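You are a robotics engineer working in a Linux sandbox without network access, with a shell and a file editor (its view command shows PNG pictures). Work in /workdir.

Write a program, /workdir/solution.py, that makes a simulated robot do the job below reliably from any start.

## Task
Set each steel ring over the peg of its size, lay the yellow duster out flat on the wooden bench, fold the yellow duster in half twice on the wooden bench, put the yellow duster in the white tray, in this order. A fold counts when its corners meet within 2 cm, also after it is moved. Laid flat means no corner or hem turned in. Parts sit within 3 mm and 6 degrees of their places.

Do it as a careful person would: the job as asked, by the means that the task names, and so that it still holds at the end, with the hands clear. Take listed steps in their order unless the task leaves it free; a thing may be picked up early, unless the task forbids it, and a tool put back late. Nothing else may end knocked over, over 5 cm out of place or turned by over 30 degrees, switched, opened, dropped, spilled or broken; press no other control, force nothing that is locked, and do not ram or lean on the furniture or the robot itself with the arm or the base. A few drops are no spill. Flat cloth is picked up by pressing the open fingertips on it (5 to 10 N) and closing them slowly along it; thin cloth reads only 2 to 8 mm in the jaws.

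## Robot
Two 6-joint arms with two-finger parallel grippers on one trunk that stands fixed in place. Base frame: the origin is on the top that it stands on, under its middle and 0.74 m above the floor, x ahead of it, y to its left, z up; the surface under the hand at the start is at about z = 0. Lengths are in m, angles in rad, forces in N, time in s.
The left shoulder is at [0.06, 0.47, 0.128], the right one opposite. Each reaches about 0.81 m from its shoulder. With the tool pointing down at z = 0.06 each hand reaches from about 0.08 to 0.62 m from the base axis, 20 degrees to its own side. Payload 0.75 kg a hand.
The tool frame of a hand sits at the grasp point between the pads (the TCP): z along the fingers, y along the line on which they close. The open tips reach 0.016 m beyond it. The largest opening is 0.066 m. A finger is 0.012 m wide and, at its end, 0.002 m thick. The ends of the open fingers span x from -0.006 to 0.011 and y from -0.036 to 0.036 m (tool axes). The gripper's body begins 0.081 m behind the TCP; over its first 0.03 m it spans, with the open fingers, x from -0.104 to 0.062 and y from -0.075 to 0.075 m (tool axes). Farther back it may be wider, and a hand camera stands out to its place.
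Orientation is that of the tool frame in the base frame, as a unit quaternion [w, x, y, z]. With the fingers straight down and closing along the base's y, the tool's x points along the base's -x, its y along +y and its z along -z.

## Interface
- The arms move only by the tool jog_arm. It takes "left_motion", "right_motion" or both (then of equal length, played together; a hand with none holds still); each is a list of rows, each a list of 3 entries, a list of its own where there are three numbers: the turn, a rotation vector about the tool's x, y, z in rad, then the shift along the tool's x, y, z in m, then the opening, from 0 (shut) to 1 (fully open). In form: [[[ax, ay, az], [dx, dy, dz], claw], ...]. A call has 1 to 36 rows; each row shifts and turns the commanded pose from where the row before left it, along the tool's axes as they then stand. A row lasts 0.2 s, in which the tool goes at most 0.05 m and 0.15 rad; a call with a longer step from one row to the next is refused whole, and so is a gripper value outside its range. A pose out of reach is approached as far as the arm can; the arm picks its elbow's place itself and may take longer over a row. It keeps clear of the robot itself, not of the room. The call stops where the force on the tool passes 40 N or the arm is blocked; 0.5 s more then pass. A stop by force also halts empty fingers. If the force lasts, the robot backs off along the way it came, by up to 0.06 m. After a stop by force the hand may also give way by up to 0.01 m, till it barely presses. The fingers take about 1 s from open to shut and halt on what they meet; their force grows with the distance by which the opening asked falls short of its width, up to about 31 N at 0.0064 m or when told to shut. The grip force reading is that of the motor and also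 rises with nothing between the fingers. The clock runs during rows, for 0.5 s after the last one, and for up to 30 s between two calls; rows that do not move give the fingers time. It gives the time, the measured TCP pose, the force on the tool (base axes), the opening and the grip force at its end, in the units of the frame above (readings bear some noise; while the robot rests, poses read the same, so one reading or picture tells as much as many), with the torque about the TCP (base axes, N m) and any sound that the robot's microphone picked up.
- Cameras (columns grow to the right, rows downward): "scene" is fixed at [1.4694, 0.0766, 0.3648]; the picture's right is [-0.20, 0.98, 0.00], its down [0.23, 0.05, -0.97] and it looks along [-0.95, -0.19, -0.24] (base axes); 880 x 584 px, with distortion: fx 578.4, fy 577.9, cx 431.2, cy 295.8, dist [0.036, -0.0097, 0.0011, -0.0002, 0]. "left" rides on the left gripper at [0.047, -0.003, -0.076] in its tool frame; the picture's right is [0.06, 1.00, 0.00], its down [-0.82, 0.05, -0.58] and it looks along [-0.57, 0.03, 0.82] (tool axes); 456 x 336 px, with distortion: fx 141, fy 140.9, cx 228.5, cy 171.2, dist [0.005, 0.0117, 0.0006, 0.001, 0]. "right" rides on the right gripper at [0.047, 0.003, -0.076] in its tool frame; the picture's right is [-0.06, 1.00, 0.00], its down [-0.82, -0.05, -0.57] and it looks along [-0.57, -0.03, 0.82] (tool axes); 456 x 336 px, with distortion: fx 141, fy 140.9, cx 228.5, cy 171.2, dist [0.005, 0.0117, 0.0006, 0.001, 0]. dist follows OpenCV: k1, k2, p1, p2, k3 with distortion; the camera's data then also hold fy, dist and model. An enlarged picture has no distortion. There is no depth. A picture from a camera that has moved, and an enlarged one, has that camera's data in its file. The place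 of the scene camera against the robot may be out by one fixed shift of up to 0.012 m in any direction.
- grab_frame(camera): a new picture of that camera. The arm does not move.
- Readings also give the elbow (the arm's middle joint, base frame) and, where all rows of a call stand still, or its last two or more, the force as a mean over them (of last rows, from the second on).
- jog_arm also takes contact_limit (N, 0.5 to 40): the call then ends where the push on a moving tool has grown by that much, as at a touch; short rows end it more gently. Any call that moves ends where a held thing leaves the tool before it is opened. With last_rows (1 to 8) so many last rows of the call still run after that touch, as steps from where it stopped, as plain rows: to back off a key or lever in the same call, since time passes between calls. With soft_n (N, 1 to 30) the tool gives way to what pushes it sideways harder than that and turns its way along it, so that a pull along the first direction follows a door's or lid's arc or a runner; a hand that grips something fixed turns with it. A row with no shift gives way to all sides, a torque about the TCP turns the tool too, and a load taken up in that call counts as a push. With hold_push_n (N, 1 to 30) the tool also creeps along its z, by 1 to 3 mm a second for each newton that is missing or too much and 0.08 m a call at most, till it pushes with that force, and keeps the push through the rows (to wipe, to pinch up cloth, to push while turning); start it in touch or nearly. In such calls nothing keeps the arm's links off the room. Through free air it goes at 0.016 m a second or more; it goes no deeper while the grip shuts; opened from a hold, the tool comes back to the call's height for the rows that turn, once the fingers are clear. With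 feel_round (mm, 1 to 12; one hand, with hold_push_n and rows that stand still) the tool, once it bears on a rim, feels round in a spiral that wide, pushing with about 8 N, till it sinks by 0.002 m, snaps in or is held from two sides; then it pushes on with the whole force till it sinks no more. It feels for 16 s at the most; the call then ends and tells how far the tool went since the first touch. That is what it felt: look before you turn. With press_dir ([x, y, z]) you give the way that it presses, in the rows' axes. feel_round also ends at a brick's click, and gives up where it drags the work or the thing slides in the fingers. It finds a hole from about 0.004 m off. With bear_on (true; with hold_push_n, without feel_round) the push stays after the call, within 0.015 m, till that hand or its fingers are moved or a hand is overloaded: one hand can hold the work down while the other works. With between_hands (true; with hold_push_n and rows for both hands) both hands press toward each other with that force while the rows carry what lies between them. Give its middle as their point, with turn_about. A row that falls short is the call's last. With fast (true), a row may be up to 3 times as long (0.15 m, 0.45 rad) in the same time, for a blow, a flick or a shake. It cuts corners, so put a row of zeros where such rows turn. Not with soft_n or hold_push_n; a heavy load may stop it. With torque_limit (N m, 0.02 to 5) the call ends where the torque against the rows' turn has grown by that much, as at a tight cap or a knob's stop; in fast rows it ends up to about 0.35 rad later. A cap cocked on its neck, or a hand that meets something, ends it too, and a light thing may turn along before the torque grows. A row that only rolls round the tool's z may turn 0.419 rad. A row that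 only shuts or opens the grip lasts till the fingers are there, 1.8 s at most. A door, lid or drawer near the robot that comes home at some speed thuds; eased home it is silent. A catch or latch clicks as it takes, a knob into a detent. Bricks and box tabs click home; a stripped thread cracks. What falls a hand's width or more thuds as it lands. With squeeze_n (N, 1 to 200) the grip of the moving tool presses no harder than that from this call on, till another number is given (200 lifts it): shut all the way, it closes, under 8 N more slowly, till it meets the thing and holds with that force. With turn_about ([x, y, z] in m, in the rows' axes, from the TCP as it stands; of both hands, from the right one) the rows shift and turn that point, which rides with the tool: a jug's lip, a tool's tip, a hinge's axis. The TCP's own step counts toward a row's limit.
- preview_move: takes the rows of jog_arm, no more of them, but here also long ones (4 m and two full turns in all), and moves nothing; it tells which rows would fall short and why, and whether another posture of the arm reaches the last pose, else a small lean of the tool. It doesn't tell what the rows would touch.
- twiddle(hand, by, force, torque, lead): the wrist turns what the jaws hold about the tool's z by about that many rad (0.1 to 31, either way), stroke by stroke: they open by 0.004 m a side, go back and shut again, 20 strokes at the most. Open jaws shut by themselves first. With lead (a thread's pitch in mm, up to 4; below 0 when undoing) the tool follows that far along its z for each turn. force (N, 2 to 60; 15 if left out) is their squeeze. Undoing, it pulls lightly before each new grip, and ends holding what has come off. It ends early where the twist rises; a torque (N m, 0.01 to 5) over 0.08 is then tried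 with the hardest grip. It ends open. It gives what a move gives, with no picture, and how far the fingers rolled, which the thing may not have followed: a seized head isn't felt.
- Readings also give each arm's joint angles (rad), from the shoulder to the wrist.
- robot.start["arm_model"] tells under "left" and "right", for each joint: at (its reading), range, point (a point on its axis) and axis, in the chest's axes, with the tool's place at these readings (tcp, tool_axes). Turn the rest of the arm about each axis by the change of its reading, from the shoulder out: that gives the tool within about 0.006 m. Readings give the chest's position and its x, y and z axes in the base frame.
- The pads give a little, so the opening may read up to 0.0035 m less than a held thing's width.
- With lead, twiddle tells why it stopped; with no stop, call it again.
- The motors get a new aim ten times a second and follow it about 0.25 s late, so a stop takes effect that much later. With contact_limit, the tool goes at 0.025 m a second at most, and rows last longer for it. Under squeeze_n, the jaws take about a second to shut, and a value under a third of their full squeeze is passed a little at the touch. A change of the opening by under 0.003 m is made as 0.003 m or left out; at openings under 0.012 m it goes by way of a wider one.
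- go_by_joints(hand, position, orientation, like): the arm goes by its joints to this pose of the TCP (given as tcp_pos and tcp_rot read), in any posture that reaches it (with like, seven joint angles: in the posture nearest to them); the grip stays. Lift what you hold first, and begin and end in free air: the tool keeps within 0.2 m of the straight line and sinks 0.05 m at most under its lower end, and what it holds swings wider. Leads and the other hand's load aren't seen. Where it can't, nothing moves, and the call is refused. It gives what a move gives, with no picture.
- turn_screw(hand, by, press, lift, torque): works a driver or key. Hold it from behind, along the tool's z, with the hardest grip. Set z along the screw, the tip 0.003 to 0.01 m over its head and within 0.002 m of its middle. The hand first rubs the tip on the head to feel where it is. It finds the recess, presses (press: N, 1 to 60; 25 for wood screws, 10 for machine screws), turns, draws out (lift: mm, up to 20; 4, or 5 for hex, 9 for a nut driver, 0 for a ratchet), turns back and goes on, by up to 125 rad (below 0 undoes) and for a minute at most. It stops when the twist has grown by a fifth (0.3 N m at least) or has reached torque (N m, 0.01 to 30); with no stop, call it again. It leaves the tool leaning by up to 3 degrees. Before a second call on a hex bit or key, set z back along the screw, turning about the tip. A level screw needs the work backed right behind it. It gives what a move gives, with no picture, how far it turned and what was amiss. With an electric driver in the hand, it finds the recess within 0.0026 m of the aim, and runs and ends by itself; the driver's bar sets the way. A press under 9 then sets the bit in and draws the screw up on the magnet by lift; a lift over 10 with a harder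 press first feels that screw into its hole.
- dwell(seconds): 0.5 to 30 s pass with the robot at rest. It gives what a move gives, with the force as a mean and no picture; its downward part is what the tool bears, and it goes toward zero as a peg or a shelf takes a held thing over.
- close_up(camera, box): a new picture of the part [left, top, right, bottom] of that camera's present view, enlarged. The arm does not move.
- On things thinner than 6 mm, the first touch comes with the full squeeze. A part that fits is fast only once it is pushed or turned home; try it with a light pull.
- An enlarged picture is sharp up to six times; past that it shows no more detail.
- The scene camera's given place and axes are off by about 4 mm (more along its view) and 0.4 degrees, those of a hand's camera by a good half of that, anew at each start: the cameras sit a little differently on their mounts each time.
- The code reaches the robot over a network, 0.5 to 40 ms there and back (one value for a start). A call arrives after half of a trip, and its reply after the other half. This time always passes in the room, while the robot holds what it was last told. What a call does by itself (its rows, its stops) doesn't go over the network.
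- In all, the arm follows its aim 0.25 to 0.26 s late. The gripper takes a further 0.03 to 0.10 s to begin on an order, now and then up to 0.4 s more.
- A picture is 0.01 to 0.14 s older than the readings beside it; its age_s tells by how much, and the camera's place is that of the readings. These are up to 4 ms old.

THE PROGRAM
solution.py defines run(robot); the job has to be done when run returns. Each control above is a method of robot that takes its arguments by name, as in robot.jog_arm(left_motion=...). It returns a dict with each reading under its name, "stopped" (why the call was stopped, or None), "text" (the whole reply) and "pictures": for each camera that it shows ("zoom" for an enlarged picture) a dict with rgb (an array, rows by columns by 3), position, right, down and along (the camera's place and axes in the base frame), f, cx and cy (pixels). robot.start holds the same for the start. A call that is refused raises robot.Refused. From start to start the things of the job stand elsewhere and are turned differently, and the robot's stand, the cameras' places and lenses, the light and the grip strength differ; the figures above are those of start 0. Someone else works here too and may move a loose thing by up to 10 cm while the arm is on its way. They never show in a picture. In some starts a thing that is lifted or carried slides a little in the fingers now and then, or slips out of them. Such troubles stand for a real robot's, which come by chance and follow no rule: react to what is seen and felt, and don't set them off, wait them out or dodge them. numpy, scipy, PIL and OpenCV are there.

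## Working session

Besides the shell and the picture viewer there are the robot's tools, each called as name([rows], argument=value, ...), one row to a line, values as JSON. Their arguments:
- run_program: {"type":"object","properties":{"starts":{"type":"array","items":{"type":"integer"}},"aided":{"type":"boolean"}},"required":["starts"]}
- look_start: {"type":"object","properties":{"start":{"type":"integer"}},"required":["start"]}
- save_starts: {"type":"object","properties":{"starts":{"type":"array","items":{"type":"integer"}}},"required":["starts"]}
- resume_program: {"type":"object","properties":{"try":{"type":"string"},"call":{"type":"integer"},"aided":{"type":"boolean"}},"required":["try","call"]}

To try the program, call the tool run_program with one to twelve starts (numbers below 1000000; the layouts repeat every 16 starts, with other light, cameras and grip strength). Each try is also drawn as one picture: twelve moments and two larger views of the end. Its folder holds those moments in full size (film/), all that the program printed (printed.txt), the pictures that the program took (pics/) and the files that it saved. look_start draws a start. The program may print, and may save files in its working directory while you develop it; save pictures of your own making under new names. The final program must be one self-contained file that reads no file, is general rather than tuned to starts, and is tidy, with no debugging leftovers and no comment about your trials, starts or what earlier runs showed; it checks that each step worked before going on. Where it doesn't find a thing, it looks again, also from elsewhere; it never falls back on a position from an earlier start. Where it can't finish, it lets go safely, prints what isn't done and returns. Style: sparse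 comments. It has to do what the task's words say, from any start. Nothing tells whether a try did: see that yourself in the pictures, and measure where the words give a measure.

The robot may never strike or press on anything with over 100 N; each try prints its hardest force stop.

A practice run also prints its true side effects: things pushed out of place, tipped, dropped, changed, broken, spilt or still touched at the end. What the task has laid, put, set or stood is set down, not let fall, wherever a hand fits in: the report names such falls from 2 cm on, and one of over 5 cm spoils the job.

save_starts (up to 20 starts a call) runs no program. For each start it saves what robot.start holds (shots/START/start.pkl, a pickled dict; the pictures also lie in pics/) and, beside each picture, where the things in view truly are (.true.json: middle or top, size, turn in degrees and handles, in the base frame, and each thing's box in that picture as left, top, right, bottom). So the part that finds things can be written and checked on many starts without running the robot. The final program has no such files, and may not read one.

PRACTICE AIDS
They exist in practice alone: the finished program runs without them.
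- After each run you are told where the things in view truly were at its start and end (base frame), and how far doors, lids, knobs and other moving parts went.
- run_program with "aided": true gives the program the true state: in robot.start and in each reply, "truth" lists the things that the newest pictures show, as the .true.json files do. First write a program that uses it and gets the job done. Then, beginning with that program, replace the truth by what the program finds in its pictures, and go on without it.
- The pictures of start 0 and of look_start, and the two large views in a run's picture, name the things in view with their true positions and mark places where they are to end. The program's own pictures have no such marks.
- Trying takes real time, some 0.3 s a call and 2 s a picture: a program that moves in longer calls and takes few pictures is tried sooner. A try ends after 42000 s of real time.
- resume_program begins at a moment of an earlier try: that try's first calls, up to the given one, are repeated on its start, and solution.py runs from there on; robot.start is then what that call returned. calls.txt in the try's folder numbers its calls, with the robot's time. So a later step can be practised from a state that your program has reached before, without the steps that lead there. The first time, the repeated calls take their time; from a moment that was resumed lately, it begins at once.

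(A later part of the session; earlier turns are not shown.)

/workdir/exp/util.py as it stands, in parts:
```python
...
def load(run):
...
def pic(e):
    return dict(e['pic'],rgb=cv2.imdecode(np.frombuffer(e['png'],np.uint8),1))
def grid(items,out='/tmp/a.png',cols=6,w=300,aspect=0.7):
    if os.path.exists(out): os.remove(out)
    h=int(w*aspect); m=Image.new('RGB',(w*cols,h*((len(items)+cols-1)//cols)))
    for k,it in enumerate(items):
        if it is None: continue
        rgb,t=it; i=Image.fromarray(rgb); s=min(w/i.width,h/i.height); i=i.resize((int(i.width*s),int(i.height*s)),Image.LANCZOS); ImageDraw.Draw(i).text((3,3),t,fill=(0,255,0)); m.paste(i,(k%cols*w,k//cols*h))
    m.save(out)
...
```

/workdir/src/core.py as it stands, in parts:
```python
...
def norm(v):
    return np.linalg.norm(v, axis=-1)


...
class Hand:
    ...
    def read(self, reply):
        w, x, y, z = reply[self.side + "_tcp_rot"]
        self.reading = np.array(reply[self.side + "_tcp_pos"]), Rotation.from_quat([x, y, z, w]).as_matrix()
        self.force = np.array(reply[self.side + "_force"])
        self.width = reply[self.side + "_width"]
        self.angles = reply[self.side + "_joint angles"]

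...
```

```bash
cd /workdir; for s in 48 51 54 56 57 59 60 61 62; do grep -B4 -E "^PINCH (fold2|stow)" runs/022_start$s/log.txt | python3 -c "
import sys,re
t=sys.stdin.read().split('--\n')
for b in t:
    L=b.strip().split('\n')
    if len(L)<5: continue
    f=lambda l: re.sub(r'.*\] e ','',l)[:62]
    print('$s',L[4][6:].replace('left',''),'| shut',f(L[1]))
"; done; python3 - <<'EOF'
import sys; sys.path.insert(0,'/workdir/exp')
from util import *
import glob
items=[]
for r in sorted(glob.glob('runs/022_start*')):
    L=load(r.split('/')[-1]); s=r.split('start')[-1]
    for i,e in enumerate(L):
        if e['tag'] in('up fold2','up stow') and e['read']['left_width']<.0008: items+=[(pic(L[i-1])['rgb'],f"{s}:{L[i-1]['n']} {L[i-1]['tag']}"),(pic(e)['rgb'],f"{s}:{e['n']} {e['tag']} w {e['read']['left_width']*1000:.1f}")]
grid(items,cols=8,w=245)
EOF
```

```text
48 fold2  42 off [ 0.4 -0.4  3.7] F 10.0 w 0.0 FAIL | shut [3.2, 1.4, 3.8][3, 13, -9] F [-1.2, 6.5, 10.3] w 0.0
48 fold2  47 off [ 0.5 -0.7  3.3] F 12.4 w 0.9 OK | shut [5.6, 0.5, 4.5][8, 13, -12] F [-0.3, 6.2, 10.6] w 6.1
48 fold2  42 off [ 0.4 -1.1  3.8] F 7.1 w 0.0 FAIL | shut [2.5, 2.6, 2.2][5, 14, -9] F [-2.0, 7.1, 7.8] w 0.3
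48 fold2  47 off [-0.5  0.1  2.6] F 13.6 w 2.9 OK | shut [3.5, 1.9, 4.2][4, 16, -14] F [-2.0, 7.1, 12.3] w 3.8
48 stow  42 off [ 0.3 -0.4  5.3] F 11.7 w 2.6 OK | shut [3.3, 2.6, 1.9][3, 11, -11] F [-2.2, 8.7, 6.3] w 3.2
51 fold2  42 off [-0.2 -0.1  3. ] F 9.8 w 0.0 FAIL | shut [2.0, 5.8, -1.1][1, -2, 4] F [-1.1, 5.8, 8.2] w 0.0
51 fold2  47 off [0.7 0.1 3.5] F 9.7 w 2.0 OK | shut [2.5, 5.5, -0.5][4, 3, 7] F [-0.4, 6.5, 7.6] w 2.9
51 stow  42 off [ 0.8 -0.3  5.9] F 8.3 w 0.6 FAIL | shut [3.7, 5.2, -3.1][4, -1, 8] F [-1.0, 8.6, 5.9] w 0.9
51 stow  47 off [0.1 0.5 3.7] F 9.3 w 3.1 OK | shut [4.0, 4.6, -2.6][7, -6, 15] F [-2.0, 8.4, 4.8] w 3.5
54 fold2  42 off [0.9 0.4 3.4] F 7.6 w 1.9 OK | shut [-0.8, 7.1, -1.4][3, -3, 9] F [-1.7, 7.5, 7.6] w 3.5
54 fold2  42 off [ 2.1 -1.   3.7] F 9.0 w 0.7 FAIL | shut [-1.8, 7.5, -1.5][-6, 0, 8] F [-0.4, 7.1, 9.4] w 1.3
54 fold2  47 off [ 0.8 -0.3  2.4] F 13.6 w 2.3 OK | shut [-0.8, 6.6, -0.0][-3, -2, 8] F [-1.6, 7.4, 12.1] w 6.2
54 stow  42 off [0.8 1.  3.6] F 8.5 w 8.5 OK | shut [-1.9, 7.4, -4.6][-2, -7, 18] F [-1.2, 7.8, 5.6] w 9.6
56 fold2  48 off [1.2 0.4 0.5] F 9.6 w 2.9 OK | shut [0.5, 3.7, -0.3][3, 2, 10] F [-0.9, 5.4, 10.7] w 3.2
56 stow  42 off [-1.4  1.4  2.1] F 10.8 w 1.6 OK | shut [2.0, 4.1, -2.9][1, 1, 7] F [-1.4, 9.1, 6.1] w 2.6
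56 fold2  42 off [1.1 0.3 0.3] F 14.0 w 2.6 OK | shut [3.8, 2.1, 1.3][5, 9, 1] F [-1.8, 7.4, 12.9] w 2.6
56 stow  42 off [0.4 0.6 3.2] F 9.2 w 0.0 FAIL | shut [2.7, 3.7, -3.4][1, 4, 8] F [-2.5, 7.0, 3.4] w 0.0
56 stow  47 off [1.1 0.4 2.9] F 8.7 w 1.0 OK | shut [3.3, 2.4, -2.7][2, 4, 10] F [-1.1, 7.6, 4.7] w 1.3
56 stow  42 off [ 1.6 -0.7  3. ] F 8.4 w 0.0 FAIL | shut [3.5, 2.7, -3.4][2, 5, 8] F [-1.6, 8.6, 4.9] w 0.0
56 stow  47 off [1.1 0.1 2.9] F 9.2 w 0.0 FAIL | shut [4.0, 1.8, -3.0][-1, 6, 4] F [-1.2, 7.0, 4.8] w 1.9
56 stow  52 off [ 1.9 -0.5  3.1] F 11.0 w 0.3 FAIL | shut [5.5, 1.4, -0.9][1, 9, 4] F [-2.5, 11.3, 6.6] w 0.6
56 stow  42 off [0.7 1.7 1.7] F 8.3 w 2.6 OK | shut [3.2, 0.7, -3.3][0, 7, 11] F [-4.1, 15.0, 3.8] w 2.6
57 fold2  48 off [0.3 0.2 0.6] F 16.1 w 9.7 OK | shut [0.9, 1.5, 0.7][0, 2, 4] F [0.7, -1.8, 1.9] w 9.7
57 fold2  48 off [-0.2  1.4  2. ] F 7.4 w 1.8 OK | shut [0.7, 4.4, -0.8][6, -6, 7] F [0.0, 3.1, 8.5] w 1.8
57 stow  42 off [0.6 0.5 1.5] F 12.9 w 0.0 FAIL | shut [-0.2, -0.8, 0.3][0, 0, -4] F [-0.6, -0.5, 0.2] w 0.0
57 stow  47 off [0.4 0.9 1.8] F 10.9 w 0.0 FAIL | shut [1.7, 13.2, -3.0][15, -15, 22] F [-0.9, 12.7, 8.0] w 0.0
57 stow  52 off [-0.3  1.2  1.7] F 16.0 w 0.0 FAIL | shut [1.4, 0.1, 0.3][-4, 6, 2] F [1.6, -3.3, -0.4] w 0.0
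57 fold2  48 off [-0.3  0.9  0.7] F 8.5 w 1.8 OK | shut [-1.2, 4.6, -0.9][0, -2, 2] F [-1.1, 6.3, 8.3] w 1.8
57 stow  42 off [-0.6  1.4  1.3] F 12.8 w 2.2 OK | shut [0.2, 5.9, -1.7][3, -3, 6] F [-1.6, 6.8, 7.3] w 2.5
59 fold2  48 off [-0.1 -0.6  4.9] F 14.0 w 1.8 OK | shut [3.3, 4.0, 0.2][6, 4, -2] F [-1.7, 7.0, 14.7] w 4.5
59 fold2  48 off [ 0.7 -0.   3.2] F 7.5 w 2.9 OK | shut [1.2, 2.6, -2.6][2, -2, 1] F [-0.6, 5.7, 9.9] w 3.2
59 stow  42 off [-0.6 -1.3  7.5] F 8.0 w 1.6 OK | shut [1.7, 2.6, -0.6][1, -6, 1] F [-1.0, 7.1, 9.2] w 3.9
60 fold2  42 off [ 0.4  0.4 -0.6] F 12.1 w 2.2 OK | shut [3.3, 5.8, -0.5][4, 4, 0] F [-1.2, 7.2, 12.0] w 2.5
60 stow  42 off [-0.3  0.8  1. ] F 8.0 w 2.2 OK | shut [2.6, 5.5, -3.4][7, -1, 5] F [-1.2, 8.3, 6.1] w 7.3
61 fold2  42 off [0.  1.7 1.7] F 12.9 w 2.2 OK | shut [3.0, 4.1, 1.5][1, -1, 2] F [-1.5, 6.2, 11.4] w 2.2
61 stow  42 off [-0.6  0.5  3.8] F 8.8 w 2.2 OK | shut [3.1, 6.9, -2.8][1, -3, 8] F [-2.6, 6.8, 6.6] w 2.2
62 fold2  42 off [0.7 0.5 3.3] F 11.5 w 1.5 OK | shut [6.2, 2.7, 5.3][1, 13, -4] F [-1.4, 7.3, 10.8] w 9.0
62 fold2  42 off [ 1.1 -0.9  3.6] F 9.2 w 0.0 FAIL | shut [5.8, 3.3, 4.5][2, 12, -6] F [-1.0, 6.6, 8.2] w 1.8
62 fold2  47 off [0.3 0.6 2. ] F 13.1 w 1.8 OK | shut [7.4, 2.7, 6.2][4, 14, -4] F [-1.0, 6.6, 11.2] w 5.3
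62 stow  42 off [0.3 0.4 3.8] F 6.5 w 2.5 OK | shut [5.8, 4.1, 3.0][2, 13, 3] F [-2.2, 8.4, 5.2] w 4.5
```

View /tmp/a.png

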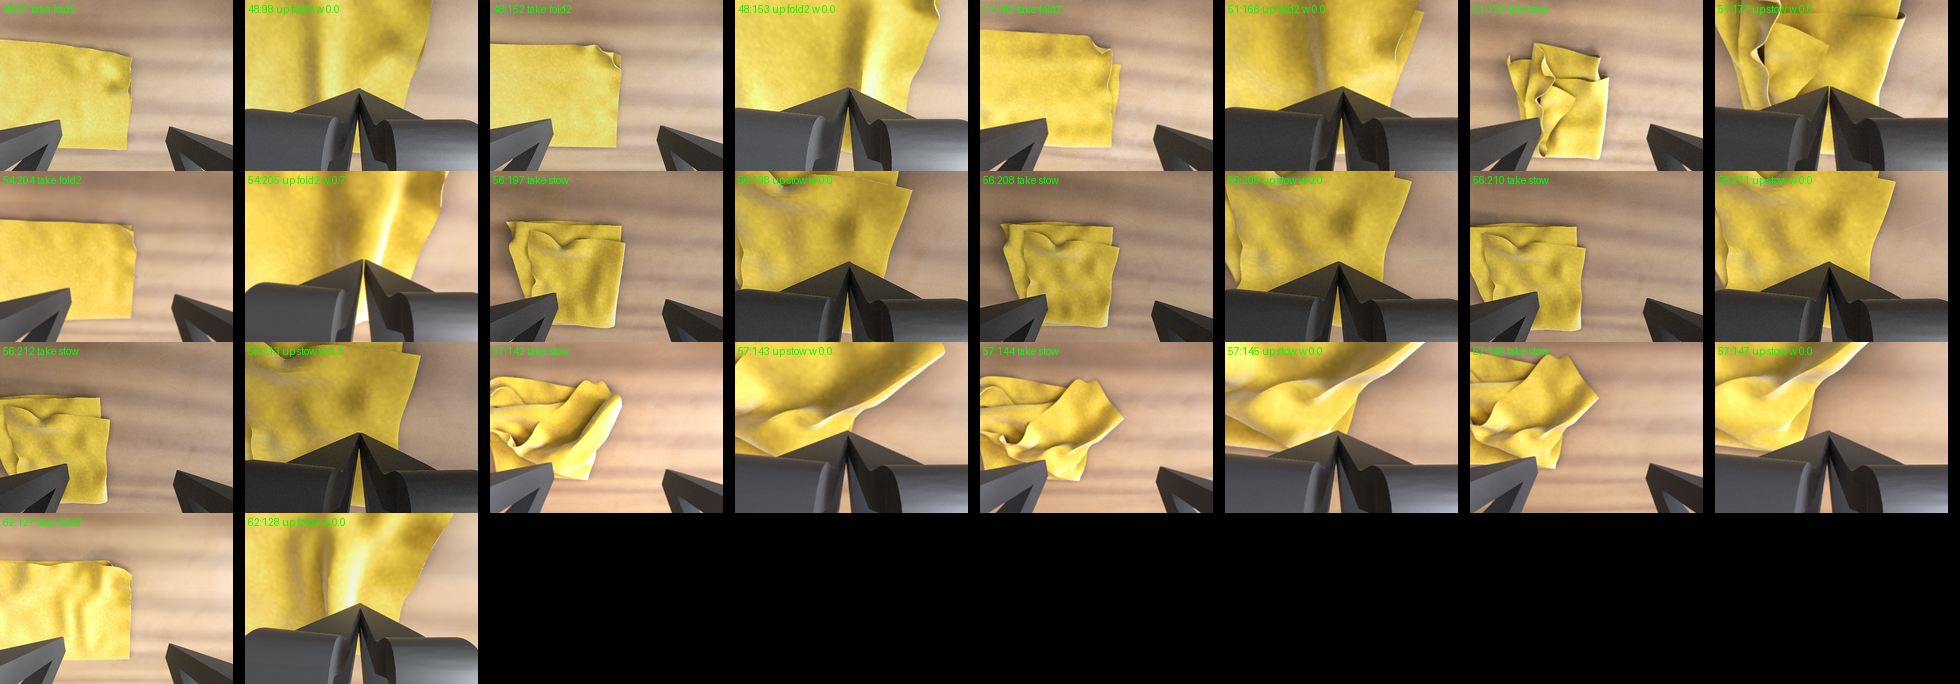

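```bash
cd /workdir; ls runs | grep -E "^0(1[4-9]|2[01])" | tr '\n' ' '; for r in 017 018 019 020 021; do for d in runs/${r}_start*; do echo "== $d"; grep -E "^(STOW|SPREAD|PINCH|DUSTER|TROUBLE|   corners)" $d/log.txt | cut -c1-200; done; done; python3 exp/util.py 6 320 '^(up|hang|packet|down)' runs/017_start39 runs/018_start39
```

```text
014_start24 015_start24 016_start32 016_start33 016_start34 016_start35 016_start36 016_start37 016_start38 016_start39 016_start41 016_start42 016_start45 016_start46 017_start39 019_start39 020_start39 021_start39 == runs/017_start39
DUSTER sheet open 0.26 top 0.018 own [[145, 241, 2], [149, 232, 18], [146, 227, 1], [143, 222, 2]] sides [19 18  6 19] diag [14 20]
SPREAD 20
STOW top {}
PINCH top left 66 off [ 1.7 -0.3  0.8] F 9.5 w 3.6 OK
   corners from tips [[-66, 35, -44], [-61, 27, -34], [-63, 21, -44], [-66, 17, -42]]
DUSTER hang open 0.13 top 0.073 own [[150, 213, 1], [155, 205, 11], [153, 199, 1], [150, 195, 3]] sides [14 12  5 18] diag [14 14]
DUSTER down top open 0.15 top 0.045 own [[242, 224, 1], [240, 209, 11], [256, 204, 1], [254, 213, 1]] sides [18 20  9 16] diag [24 18]
DUSTER sheet open 0.22 top 0.037 own [[234, 250, 1], [230, 233, 9], [246, 225, 1], [246, 239, 1]] sides [19 20 14 16] diag [28 19]
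SPREAD 28
STOW spine {'k': 0}
PINCH spine left 50 off [ 2.  -0.5  1.5] F 6.7 w 4.6 OK
   corners from tips [[-81, 74, -40], [-80, 56, -31], [-67, 51, -40], [-69, 65, -40]]
DUSTER hang open 0.1 top 0.189 own [[239, 255, 62], [231, 258, 89], [241, 244, 63], [241, 245, 61]] sides [28 31  2 10] diag [11 32]
DUSTER down spine open 0.21 top 0.042 own [[240, 226, 11], [233, 203, 15], [242, 219, 1], [242, 225, 2]] sides [24 23  6  9] diag [12 27]
DUSTER sheet open 0.23 top 0.031 own [[241, 227, 9], [233, 199, 14], [242, 220, 1], [242, 226, 4]] sides [30 26  7  5] diag [11 30]
SPREAD 30
STOW topx {'diagonal': 2}
PINCH topx left 66 off [-0.6  2.4  0.3] F 9.1 w 4.1 OK
   corners from tips [[-33, 77, -34], [-37, 50, -34], [-30, 72, -43], [-31, 76, -42]]
DUSTER hang open 0.15 top 0.075 own [[268, 235, 9], [264, 208, 10], [271, 230, 1], [270, 234, 2]] sides [27 25  4  7] diag [10 28]
DUSTER down topx open 0.15 top 0.046 own [[268, 237, 1], [257, 183, 25], [291, 232, 1], [288, 236, 1]] sides [60 64  5 20] diag [24 66]
DUSTER sheet open 0.2 top 0.033 own [[257, 242, 1], [225, 193, 21], [277, 231, 1], [275, 236, 1]] sides [62 67  5 19] diag [23 69]
SPREAD 69
== runs/018_start*
== runs/019_start39
DUSTER sheet open 0.26 top 0.018 own [[145, 241, 2], [149, 232, 18], [146, 227, 1], [143, 222, 2]] sides [19 18  6 19] diag [14 20]
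SPREAD 20
STOW stow {}
PINCH stow left 42 off [ 3.2 -1.7  2. ] F 10.6 w 2.4 OK
   corners from tips [[-66, 107, -36], [-61, 86, -29], [-67, 94, -40], [-70, 90, -39]]
DUSTER hang stow open 0.09 top 0.212 own [[550, 415, 65], [619, 396, 91], [537, 425, 66], [540, 421, 70]] sides [76 90  6 13] diag [16 85]
DUSTER down stow open 0.24 top 0.047 own [[687, 422, 5], [674, 412, 13], [664, 433, 5], [677, 429, 5]] sides [18 25 14 12] diag [25 19]
DUSTER sheet open 0.27 top 0.021 own [[688, 422, 5], [676, 413, 14], [664, 433, 5], [678, 429, 5]] sides [17 25 15 12] diag [26 18]
SPREAD 26
== runs/020_start39
DUSTER sheet open 0.26 top 0.018 own [[145, 241, 2], [149, 232, 18], [146, 227, 1], [143, 222, 2]] sides [19 18  6 19] diag [14 20]
SPREAD 20
STOW spine {'k': 0, 'opening': 0.06}
PINCH spine left 60 off [ 1.6 -1.9  2.3] F 9.0 w 7.9 OK
   corners from tips [[-84, 87, -36], [-77, 70, -21], [-83, 73, -38], [-84, 68, -38]]
DUSTER hang open 0.12 top 0.185 own [[175, 246, 1], [165, 264, 55], [142, 221, 35], [193, 232, 1]] sides [58 53 62 23] diag [54 69]
DUSTER down spine open 0.21 top 0.049 own [[207, 247, 1], [250, 245, 35], [243, 268, 7], [234, 238, 1]] sides [55 37 32 28] diag [42 38]
DUSTER sheet open 0.21 top 0.041 own [[207, 247, 1], [252, 249, 35], [245, 271, 6], [234, 238, 1]] sides [56 37 35 28] diag [45 40]
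SPREAD 56
== runs/021_start39
DUSTER sheet open 0.26 top 0.018 own [[145, 241, 2], [149, 232, 18], [146, 227, 1], [143, 222, 2]] sides [19 18  6 19] diag [14 20]
SPREAD 20
STOW stow {}
PINCH stow left 42 off [ 2.3 -1.8  2.3] F 6.7 w 2.4 OK
   corners from tips [[-74, 104, -41], [-69, 94, -25], [-74, 90, -41], [-76, 86, -41]]
DUSTER hang stow open 0.23 top 0.06 own [[328, 231, 1], [333, 240, 17], [339, 237, 1], [345, 237, 1]] sides [19 17  6 18] diag [13 20]
DUSTER hang stow open 0.21 top 0.082 own [[408, 276, 1], [414, 280, 14], [418, 276, 1], [422, 273, 1]] sides [15 14  5 14] diag [10 17]
DUSTER down stow open 0.23 top 0.048 own [[511, 280, 7], [516, 285, 18], [516, 278, 5], [519, 276, 6]] sides [13 15  4  9] diag [ 6 15]
DUSTER sheet open 0.25 top 0.024 own [[511, 280, 7], [517, 285, 18], [516, 278, 5], [519, 276, 6]] sides [13 15  4  9] diag [ 6 15]
SPREAD 15grep: runs/018_start*/log.txt: No such file or directory
Traceback (most recent call last):
  File "/workdir/exp/util.py", line 27, in <module>
    row=[(pic(e)['rgb'],f"{r.split('start')[-1]}:{e['n']} {e['tag']}") for e in load(r) if re.search(rx,e['tag']+'#'+str(e['n'])+'#'+e['cam'])]
                                                                                ~~~~^^^
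  File "/workdir/exp/util.py", line 6, in load
    with open(run+'/log.pkl','rb') as f:
         ~~~~^^^^^^^^^^^^^^^^^^^^^
FileNotFoundError: [Errno 2] No such file or directory: '/workdir/runs/018_start39/log.pkl'
```

View /tmp/a.png

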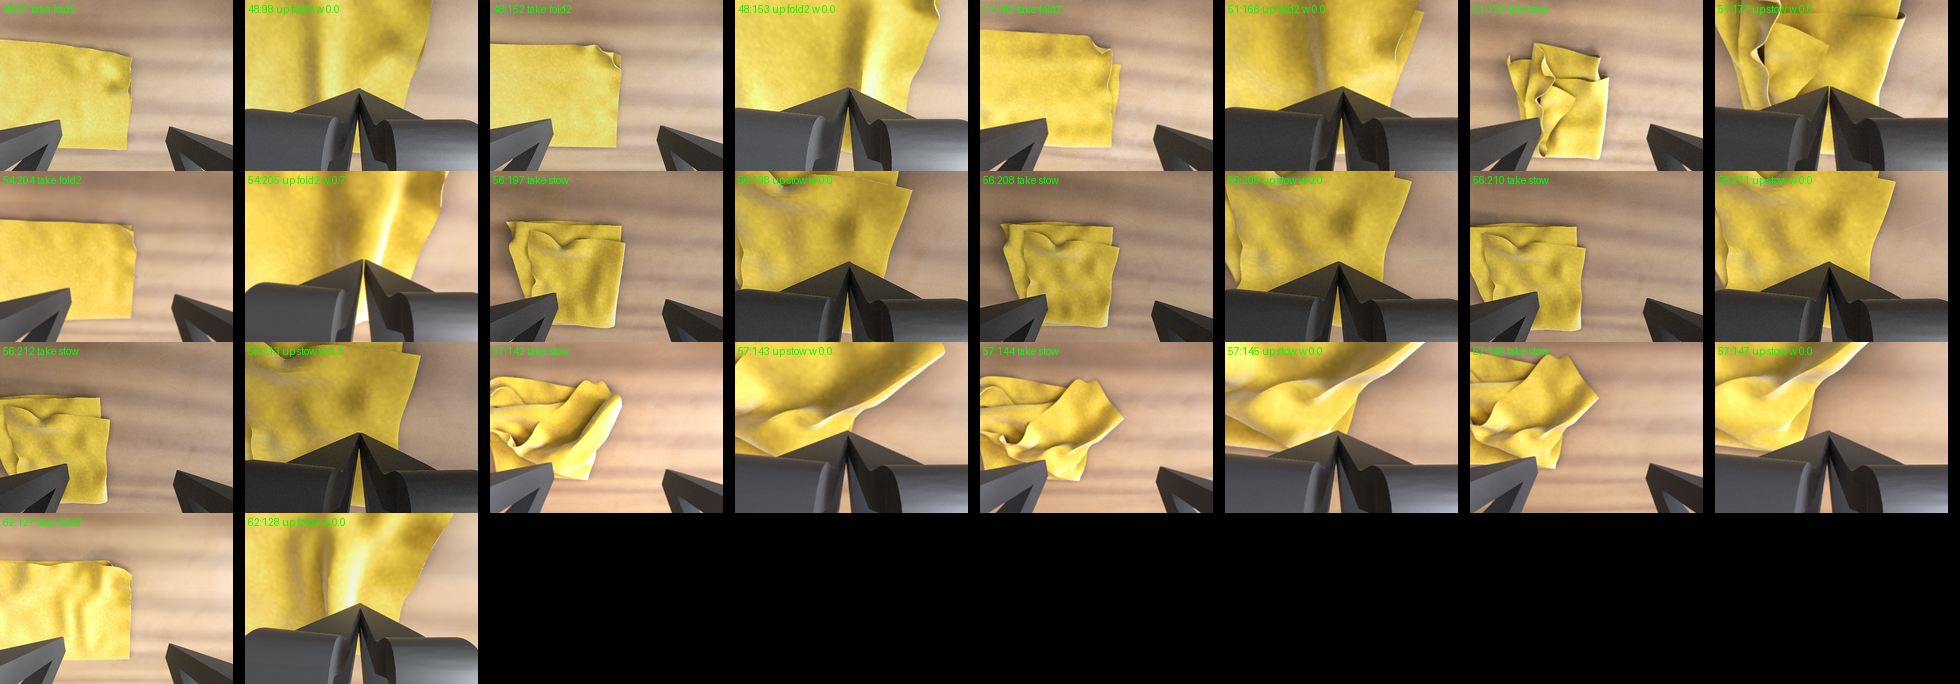

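```bash
cd /workdir; python3 - <<'EOF'
import sys; sys.path.insert(0,'/workdir/exp')
from util import *
import glob,itertools
np.set_printoptions(precision=0,suppress=True,linewidth=200)
items=[]
for s in (54,56,59,62):
    L=load(f'022_start{s}')
    for i,e in enumerate(L):
        if e['tag']=='down stow':
            j=max(k for k in range(i) if L[k]['tag']=='down fold2')
            seq=[x for x in L[j:i+8] if x['tag'] in ('down fold2','state2','up stow','down stow')]
            pre=[x for x in L[:j] if x['tag']=='state1'][-1]
            for x in [pre]+seq:
                c=np.array([t for t in x['truth'] if 'duster' in t['name']][0]['own_corners'])*1000
                print(s,x['n'],x['tag'],(c-c.mean(0)*[1,1,0]).round().astype(int).tolist(),int(max(np.linalg.norm(a-b) for a,b in itertools.combinations(c,2))))
            print()
            if len(items)<24:
                row=[[x for x in seq if x['tag']=='state2'][0],[x for x in L[j:i] if x['tag']=='take stow'][-1],[x for x in seq if x['tag']=='up stow' and x['n']<e['n']][-1],e]+[x for x in L[i:i+8] if x['tag'] in('over2','state2')][-2:]
                items+=[(pic(x)['rgb'],f"{s}:{x['n']} {x['tag']}") for x in row]+[None]*(6-len(row))
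grid(items,cols=6,w=325)
EOF
```

```text
56 89 state1 [[-6, -145, 15], [-7, -139, 11], [3, 148, 1], [11, 135, 15]] 293
56 94 down fold2 [[-5, -30, 12], [-6, -23, 11], [3, 32, 6], [8, 20, 33]] 62
56 97 state2 [[-1, -6, 10], [-3, 2, 10], [-2, 4, 23], [5, 0, 8]] 17
56 100 up stow [[3, -10, 10], [0, -3, 10], [-11, 15, 16], [8, -3, 8]] 29
56 101 down stow [[-14, -3, 13], [-7, 0, 13], [27, 15, 13], [-7, -11, 11]] 44
56 108 state2 [[-13, -4, 13], [-6, 0, 13], [26, 16, 13], [-6, -12, 10]] 43

56 187 state1 [[-19, -139, 11], [1, 124, 12], [1, 143, 1], [17, -128, 10]] 282
56 192 down fold2 [[-17, -13, 9], [1, 3, 6], [-2, 10, 11], [19, -1, 6]] 38
56 195 state2 [[-15, -13, 10], [-2, 2, 4], [-7, 13, 10], [23, -3, 4]] 39
56 198 up stow [[-14, -14, 10], [-2, 2, 5], [-8, 14, 10], [23, -2, 4]] 39
56 200 up stow [[-14, -14, 10], [-2, 2, 5], [-8, 14, 11], [24, -2, 4]] 39
56 201 down stow [[-14, -14, 10], [-2, 2, 5], [-8, 14, 11], [24, -2, 4]] 39
56 206 state2 [[-14, -14, 10], [-2, 2, 5], [-8, 14, 11], [24, -2, 4]] 39

56 187 state1 [[-19, -139, 11], [1, 124, 12], [1, 143, 1], [17, -128, 10]] 282
56 192 down fold2 [[-17, -13, 9], [1, 3, 6], [-2, 10, 11], [19, -1, 6]] 38
56 195 state2 [[-15, -13, 10], [-2, 2, 4], [-7, 13, 10], [23, -3, 4]] 39
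56 198 up stow [[-14, -14, 10], [-2, 2, 5], [-8, 14, 10], [23, -2, 4]] 39
56 200 up stow [[-14, -14, 10], [-2, 2, 5], [-8, 14, 11], [24, -2, 4]] 39
56 201 down stow [[-14, -14, 10], [-2, 2, 5], [-8, 14, 11], [24, -2, 4]] 39
56 206 state2 [[-14, -14, 10], [-2, 2, 5], [-8, 14, 11], [24, -2, 4]] 39
56 209 up stow [[-13, -15, 10], [-2, 1, 4], [-9, 15, 11], [24, -1, 4]] 40
56 211 up stow [[-12, -15, 10], [-2, 1, 4], [-9, 14, 11], [24, -1, 4]] 39
56 213 up stow [[-12, -15, 10], [-3, 1, 4], [-10, 14, 11], [24, 0, 4]] 39
56 217 state2 [[-12, -15, 10], [-3, 1, 4], [-10, 14, 11], [24, 0, 4]] 39
56 220 up stow [[-10, -18, 10], [-2, -2, 3], [-15, 22, 7], [26, -2, 4]] 48
56 221 down stow [[-13, 10, 13], [2, 2, 6], [27, 12, 11], [-15, -26, 16]] 56
56 227 state2 [[-13, 10, 13], [2, 2, 6], [27, 12, 13], [-15, -26, 16]] 56

59 210 state1 [[-8, -144, 12], [6, 137, 9], [10, 149, 1], [-8, -141, 1]] 293
59 215 down fold2 [[-5, -34, 12], [1, 30, 30], [8, 36, 11], [-5, -32, 1]] 71
59 218 state2 [[0, -10, 9], [-4, 6, 15], [2, 12, 28], [0, -7, 1]] 33
59 221 up stow [[2, -16, 9], [2, 0, 15], [-6, 28, 15], [4, -12, 1]] 44
59 222 down stow [[-23, -13, 11], [-8, -7, 16], [52, 35, 15], [-20, -14, 5]] 89
59 229 state2 [[-23, -13, 11], [-8, -7, 16], [51, 35, 15], [-20, -14, 5]] 88

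62 126 state1 [[-14, -143, 10], [15, 125, 9], [9, 140, 14], [-11, -123, 25]] 283
62 133 down fold2 [[-20, -24, 10], [4, 31, 16], [32, -1, 16], [-16, -6, 26]] 59
62 136 state2 [[-18, -24, 10], [4, 30, 12], [30, -2, 13], [-16, -4, 22]] 57
62 139 up stow [[-14, -27, 9], [-4, 36, 10], [30, 1, 4], [-12, -9, 16]] 63
62 140 down stow [[-28, 12, 9], [30, 3, 10], [6, -28, 6], [-8, 12, 17]] 58
62 146 state2 [[-28, 12, 9], [30, 4, 7], [6, -28, 6], [-8, 12, 16]] 58
```

View /tmp/a.png

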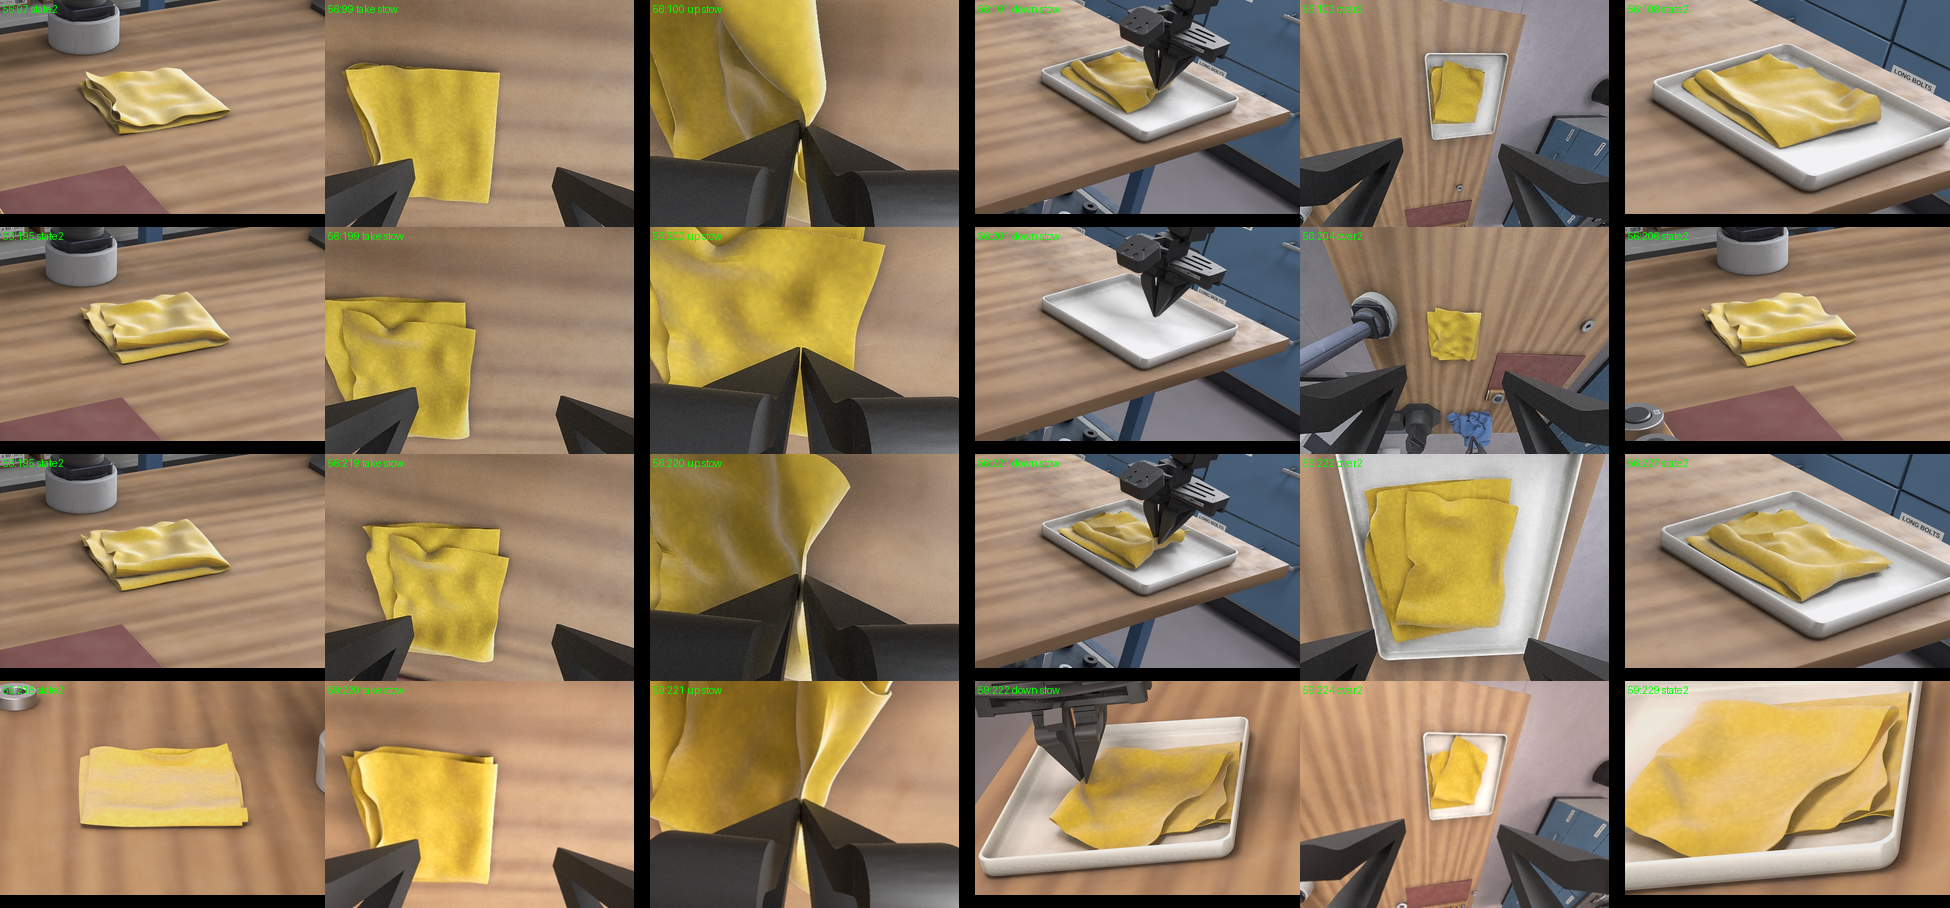

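```bash
cd /workdir; cat > /tmp/t.py <<'EOF'
exec(open('/workdir/exp/off.py').read())
import glob
from scipy.spatial.transform import Rotation as Ro
def records(path):
    out=[]
    with open(path,'rb') as f:
        while True:
            try: out.append(pickle.load(f))
            except Exception: return out
M=records('/workdir/runs/022_start48/moves.pkl'); print(M[200]['r']['text']); print(M[200]['r']['left_tcp_rot'],M[200]['r']['left_joint angles'])
rows=[]
for r in sorted(glob.glob('/workdir/runs/022_start*')):
    M=records(r+'/moves.pkl')
    for a,b in zip(M,M[1:]):
        for h in ('left','right'):
            if b['rows'] and h+'_motion' in b['rows'] and len(b['rows'][h+'_motion'])==1 and .025<b['r'][h+'_width']<.06 and abs(b['r'][h+'_width']-a['r'][h+'_width'])<.001 and b['r'][h+'_tcp_pos'][2]<.03 and b['r']['time']>200:
                rows.append((a['r'][h+'_force'][2],b['r'][h+'_force'][2],1000*(b['r'][h+'_tcp_pos'][2]-a['r'][h+'_tcp_pos'][2]),1000*(b['sent'][h][0][2]-a['sent'][h][0][2]),h=='left'))
R=np.array(rows); R=R[R[:,3]<0]
for lo,hi in ((-20,0),(0,2),(2,4),(4,5),(5,6),(6,7),(7,9),(9,20)):
    k=(R[:,0]>=lo)&(R[:,0]<hi)
    if k.any(): print(lo,hi,k.sum(),'F after',np.percentile(R[k,1],[10,50,90]),'dz',np.percentile(R[k,2],[10,50,90]),'cmd',np.median(R[k,3]))
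EOF
python3 /tmp/t.py
```

```text
time: 326.7
left_tcp_pos: [0.3092, 0.0965, 0.0534]
left_tcp_rot: [-0.029, 0.742, 0.67, -0.012]
left_force: [5.0, -6.0, -1.7]
left_moment: [-0.06, -0.06, -0.05]
left_width: 0.0017
left_finger_force: 8.7
left_joint angles: [0.969, 0.452, 0.0, 1.527, 0.033, 1.218, -0.717]
left_elbow: [0.1639, 0.3181, 0.372]
right_tcp_pos: [0.1748, -0.086, 0.0546]
right_tcp_rot: [0.024, -0.19, 0.981, 0.007]
right_force: [0.7, -0.3, 1.5]
right_moment: [-0.04, 0.01, 0.11]
right_width: 0.0017
right_finger_force: 33.2
right_joint angles: [1.299, 0.257, 0.0, 1.833, -0.04, 1.019, 0.934]
right_elbow: [0.0958, -0.341, 0.403]
left joints allow a turn about the tool's z of: [2.269, -3.665]
chest position: [-0.0, -0.0002, 0.1281]
chest axes: [[1.0, 0.0, 0.0], [0.0, 1.0, 0.0], [0.0, 0.0, 1.0]]
[-0.029, 0.742, 0.67, -0.012] [0.969, 0.452, 0.0, 1.527, 0.033, 1.218, -0.717]
-20 0 28 F after [-1.16  0.05  2.63] dz [-6.63 -1.1   0.23] cmd -2.800830367809051
0 2 106 F after [0.65 2.7  6.7 ] dz [-5.85 -1.95  0.1 ] cmd -2.8007017485568166
2 4 391 F after [0.9 3.9 8.9] dz [-6.7 -1.9 -0.1] cmd -2.4811650912811114
4 5 63 F after [ 4.34  6.9  10.08] dz [-1.52 -0.2   0.  ] cmd -1.8760721217703848
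5 6 58 F after [ 5.31  7.8  10.3 ] dz [-0.4 -0.1  0. ] cmd -1.4420853075132243
6 7 41 F after [ 6.8  8.5 11.1] dz [-0.4 -0.1  0. ] cmd -1.1610909645611567
7 9 21 F after [ 8.   9.2 11.2] dz [-0.3 -0.1  0. ] cmd -1.2419074060099031
9 20 1 F after [11. 11. 11.] dz [0. 0. 0.] cmd -1.1615458207019438
```

```bash
cd /workdir; python3 - <<'EOF'
import sys; sys.path.insert(0,'/workdir/exp')
from util import *
items=[]
for s,n in ((48,156),(60,108),(61,85),(56,91),(59,212),(54,207)):
    L=load(f'022_start{s}')
    pre=[x for x in L[:n] if x['tag']=='state1'][-1]
    seq=[pre,L[n]]+[x for x in L[n:n+8] if x['tag'] in('mid fold2','down fold2','over2')][-3:]
    seq+=[[x for x in L[n:n+9] if x['tag']=='state2'][0]]
    def crop(e,f=.7):
        im=pic(e)['rgb']; h,w=im.shape[:2]; return im[int(h*(1-f)/2):int(h*(1+f)/2),int(w*(1-f)/2):int(w*(1+f)/2)] if e['cam']=='scene' else im
    items+=[(crop(x),f"{s}:{x['n']} {x['tag']}") for x in seq]
grid(items,cols=6,w=325)
EOF
```

```text
(no output)
```

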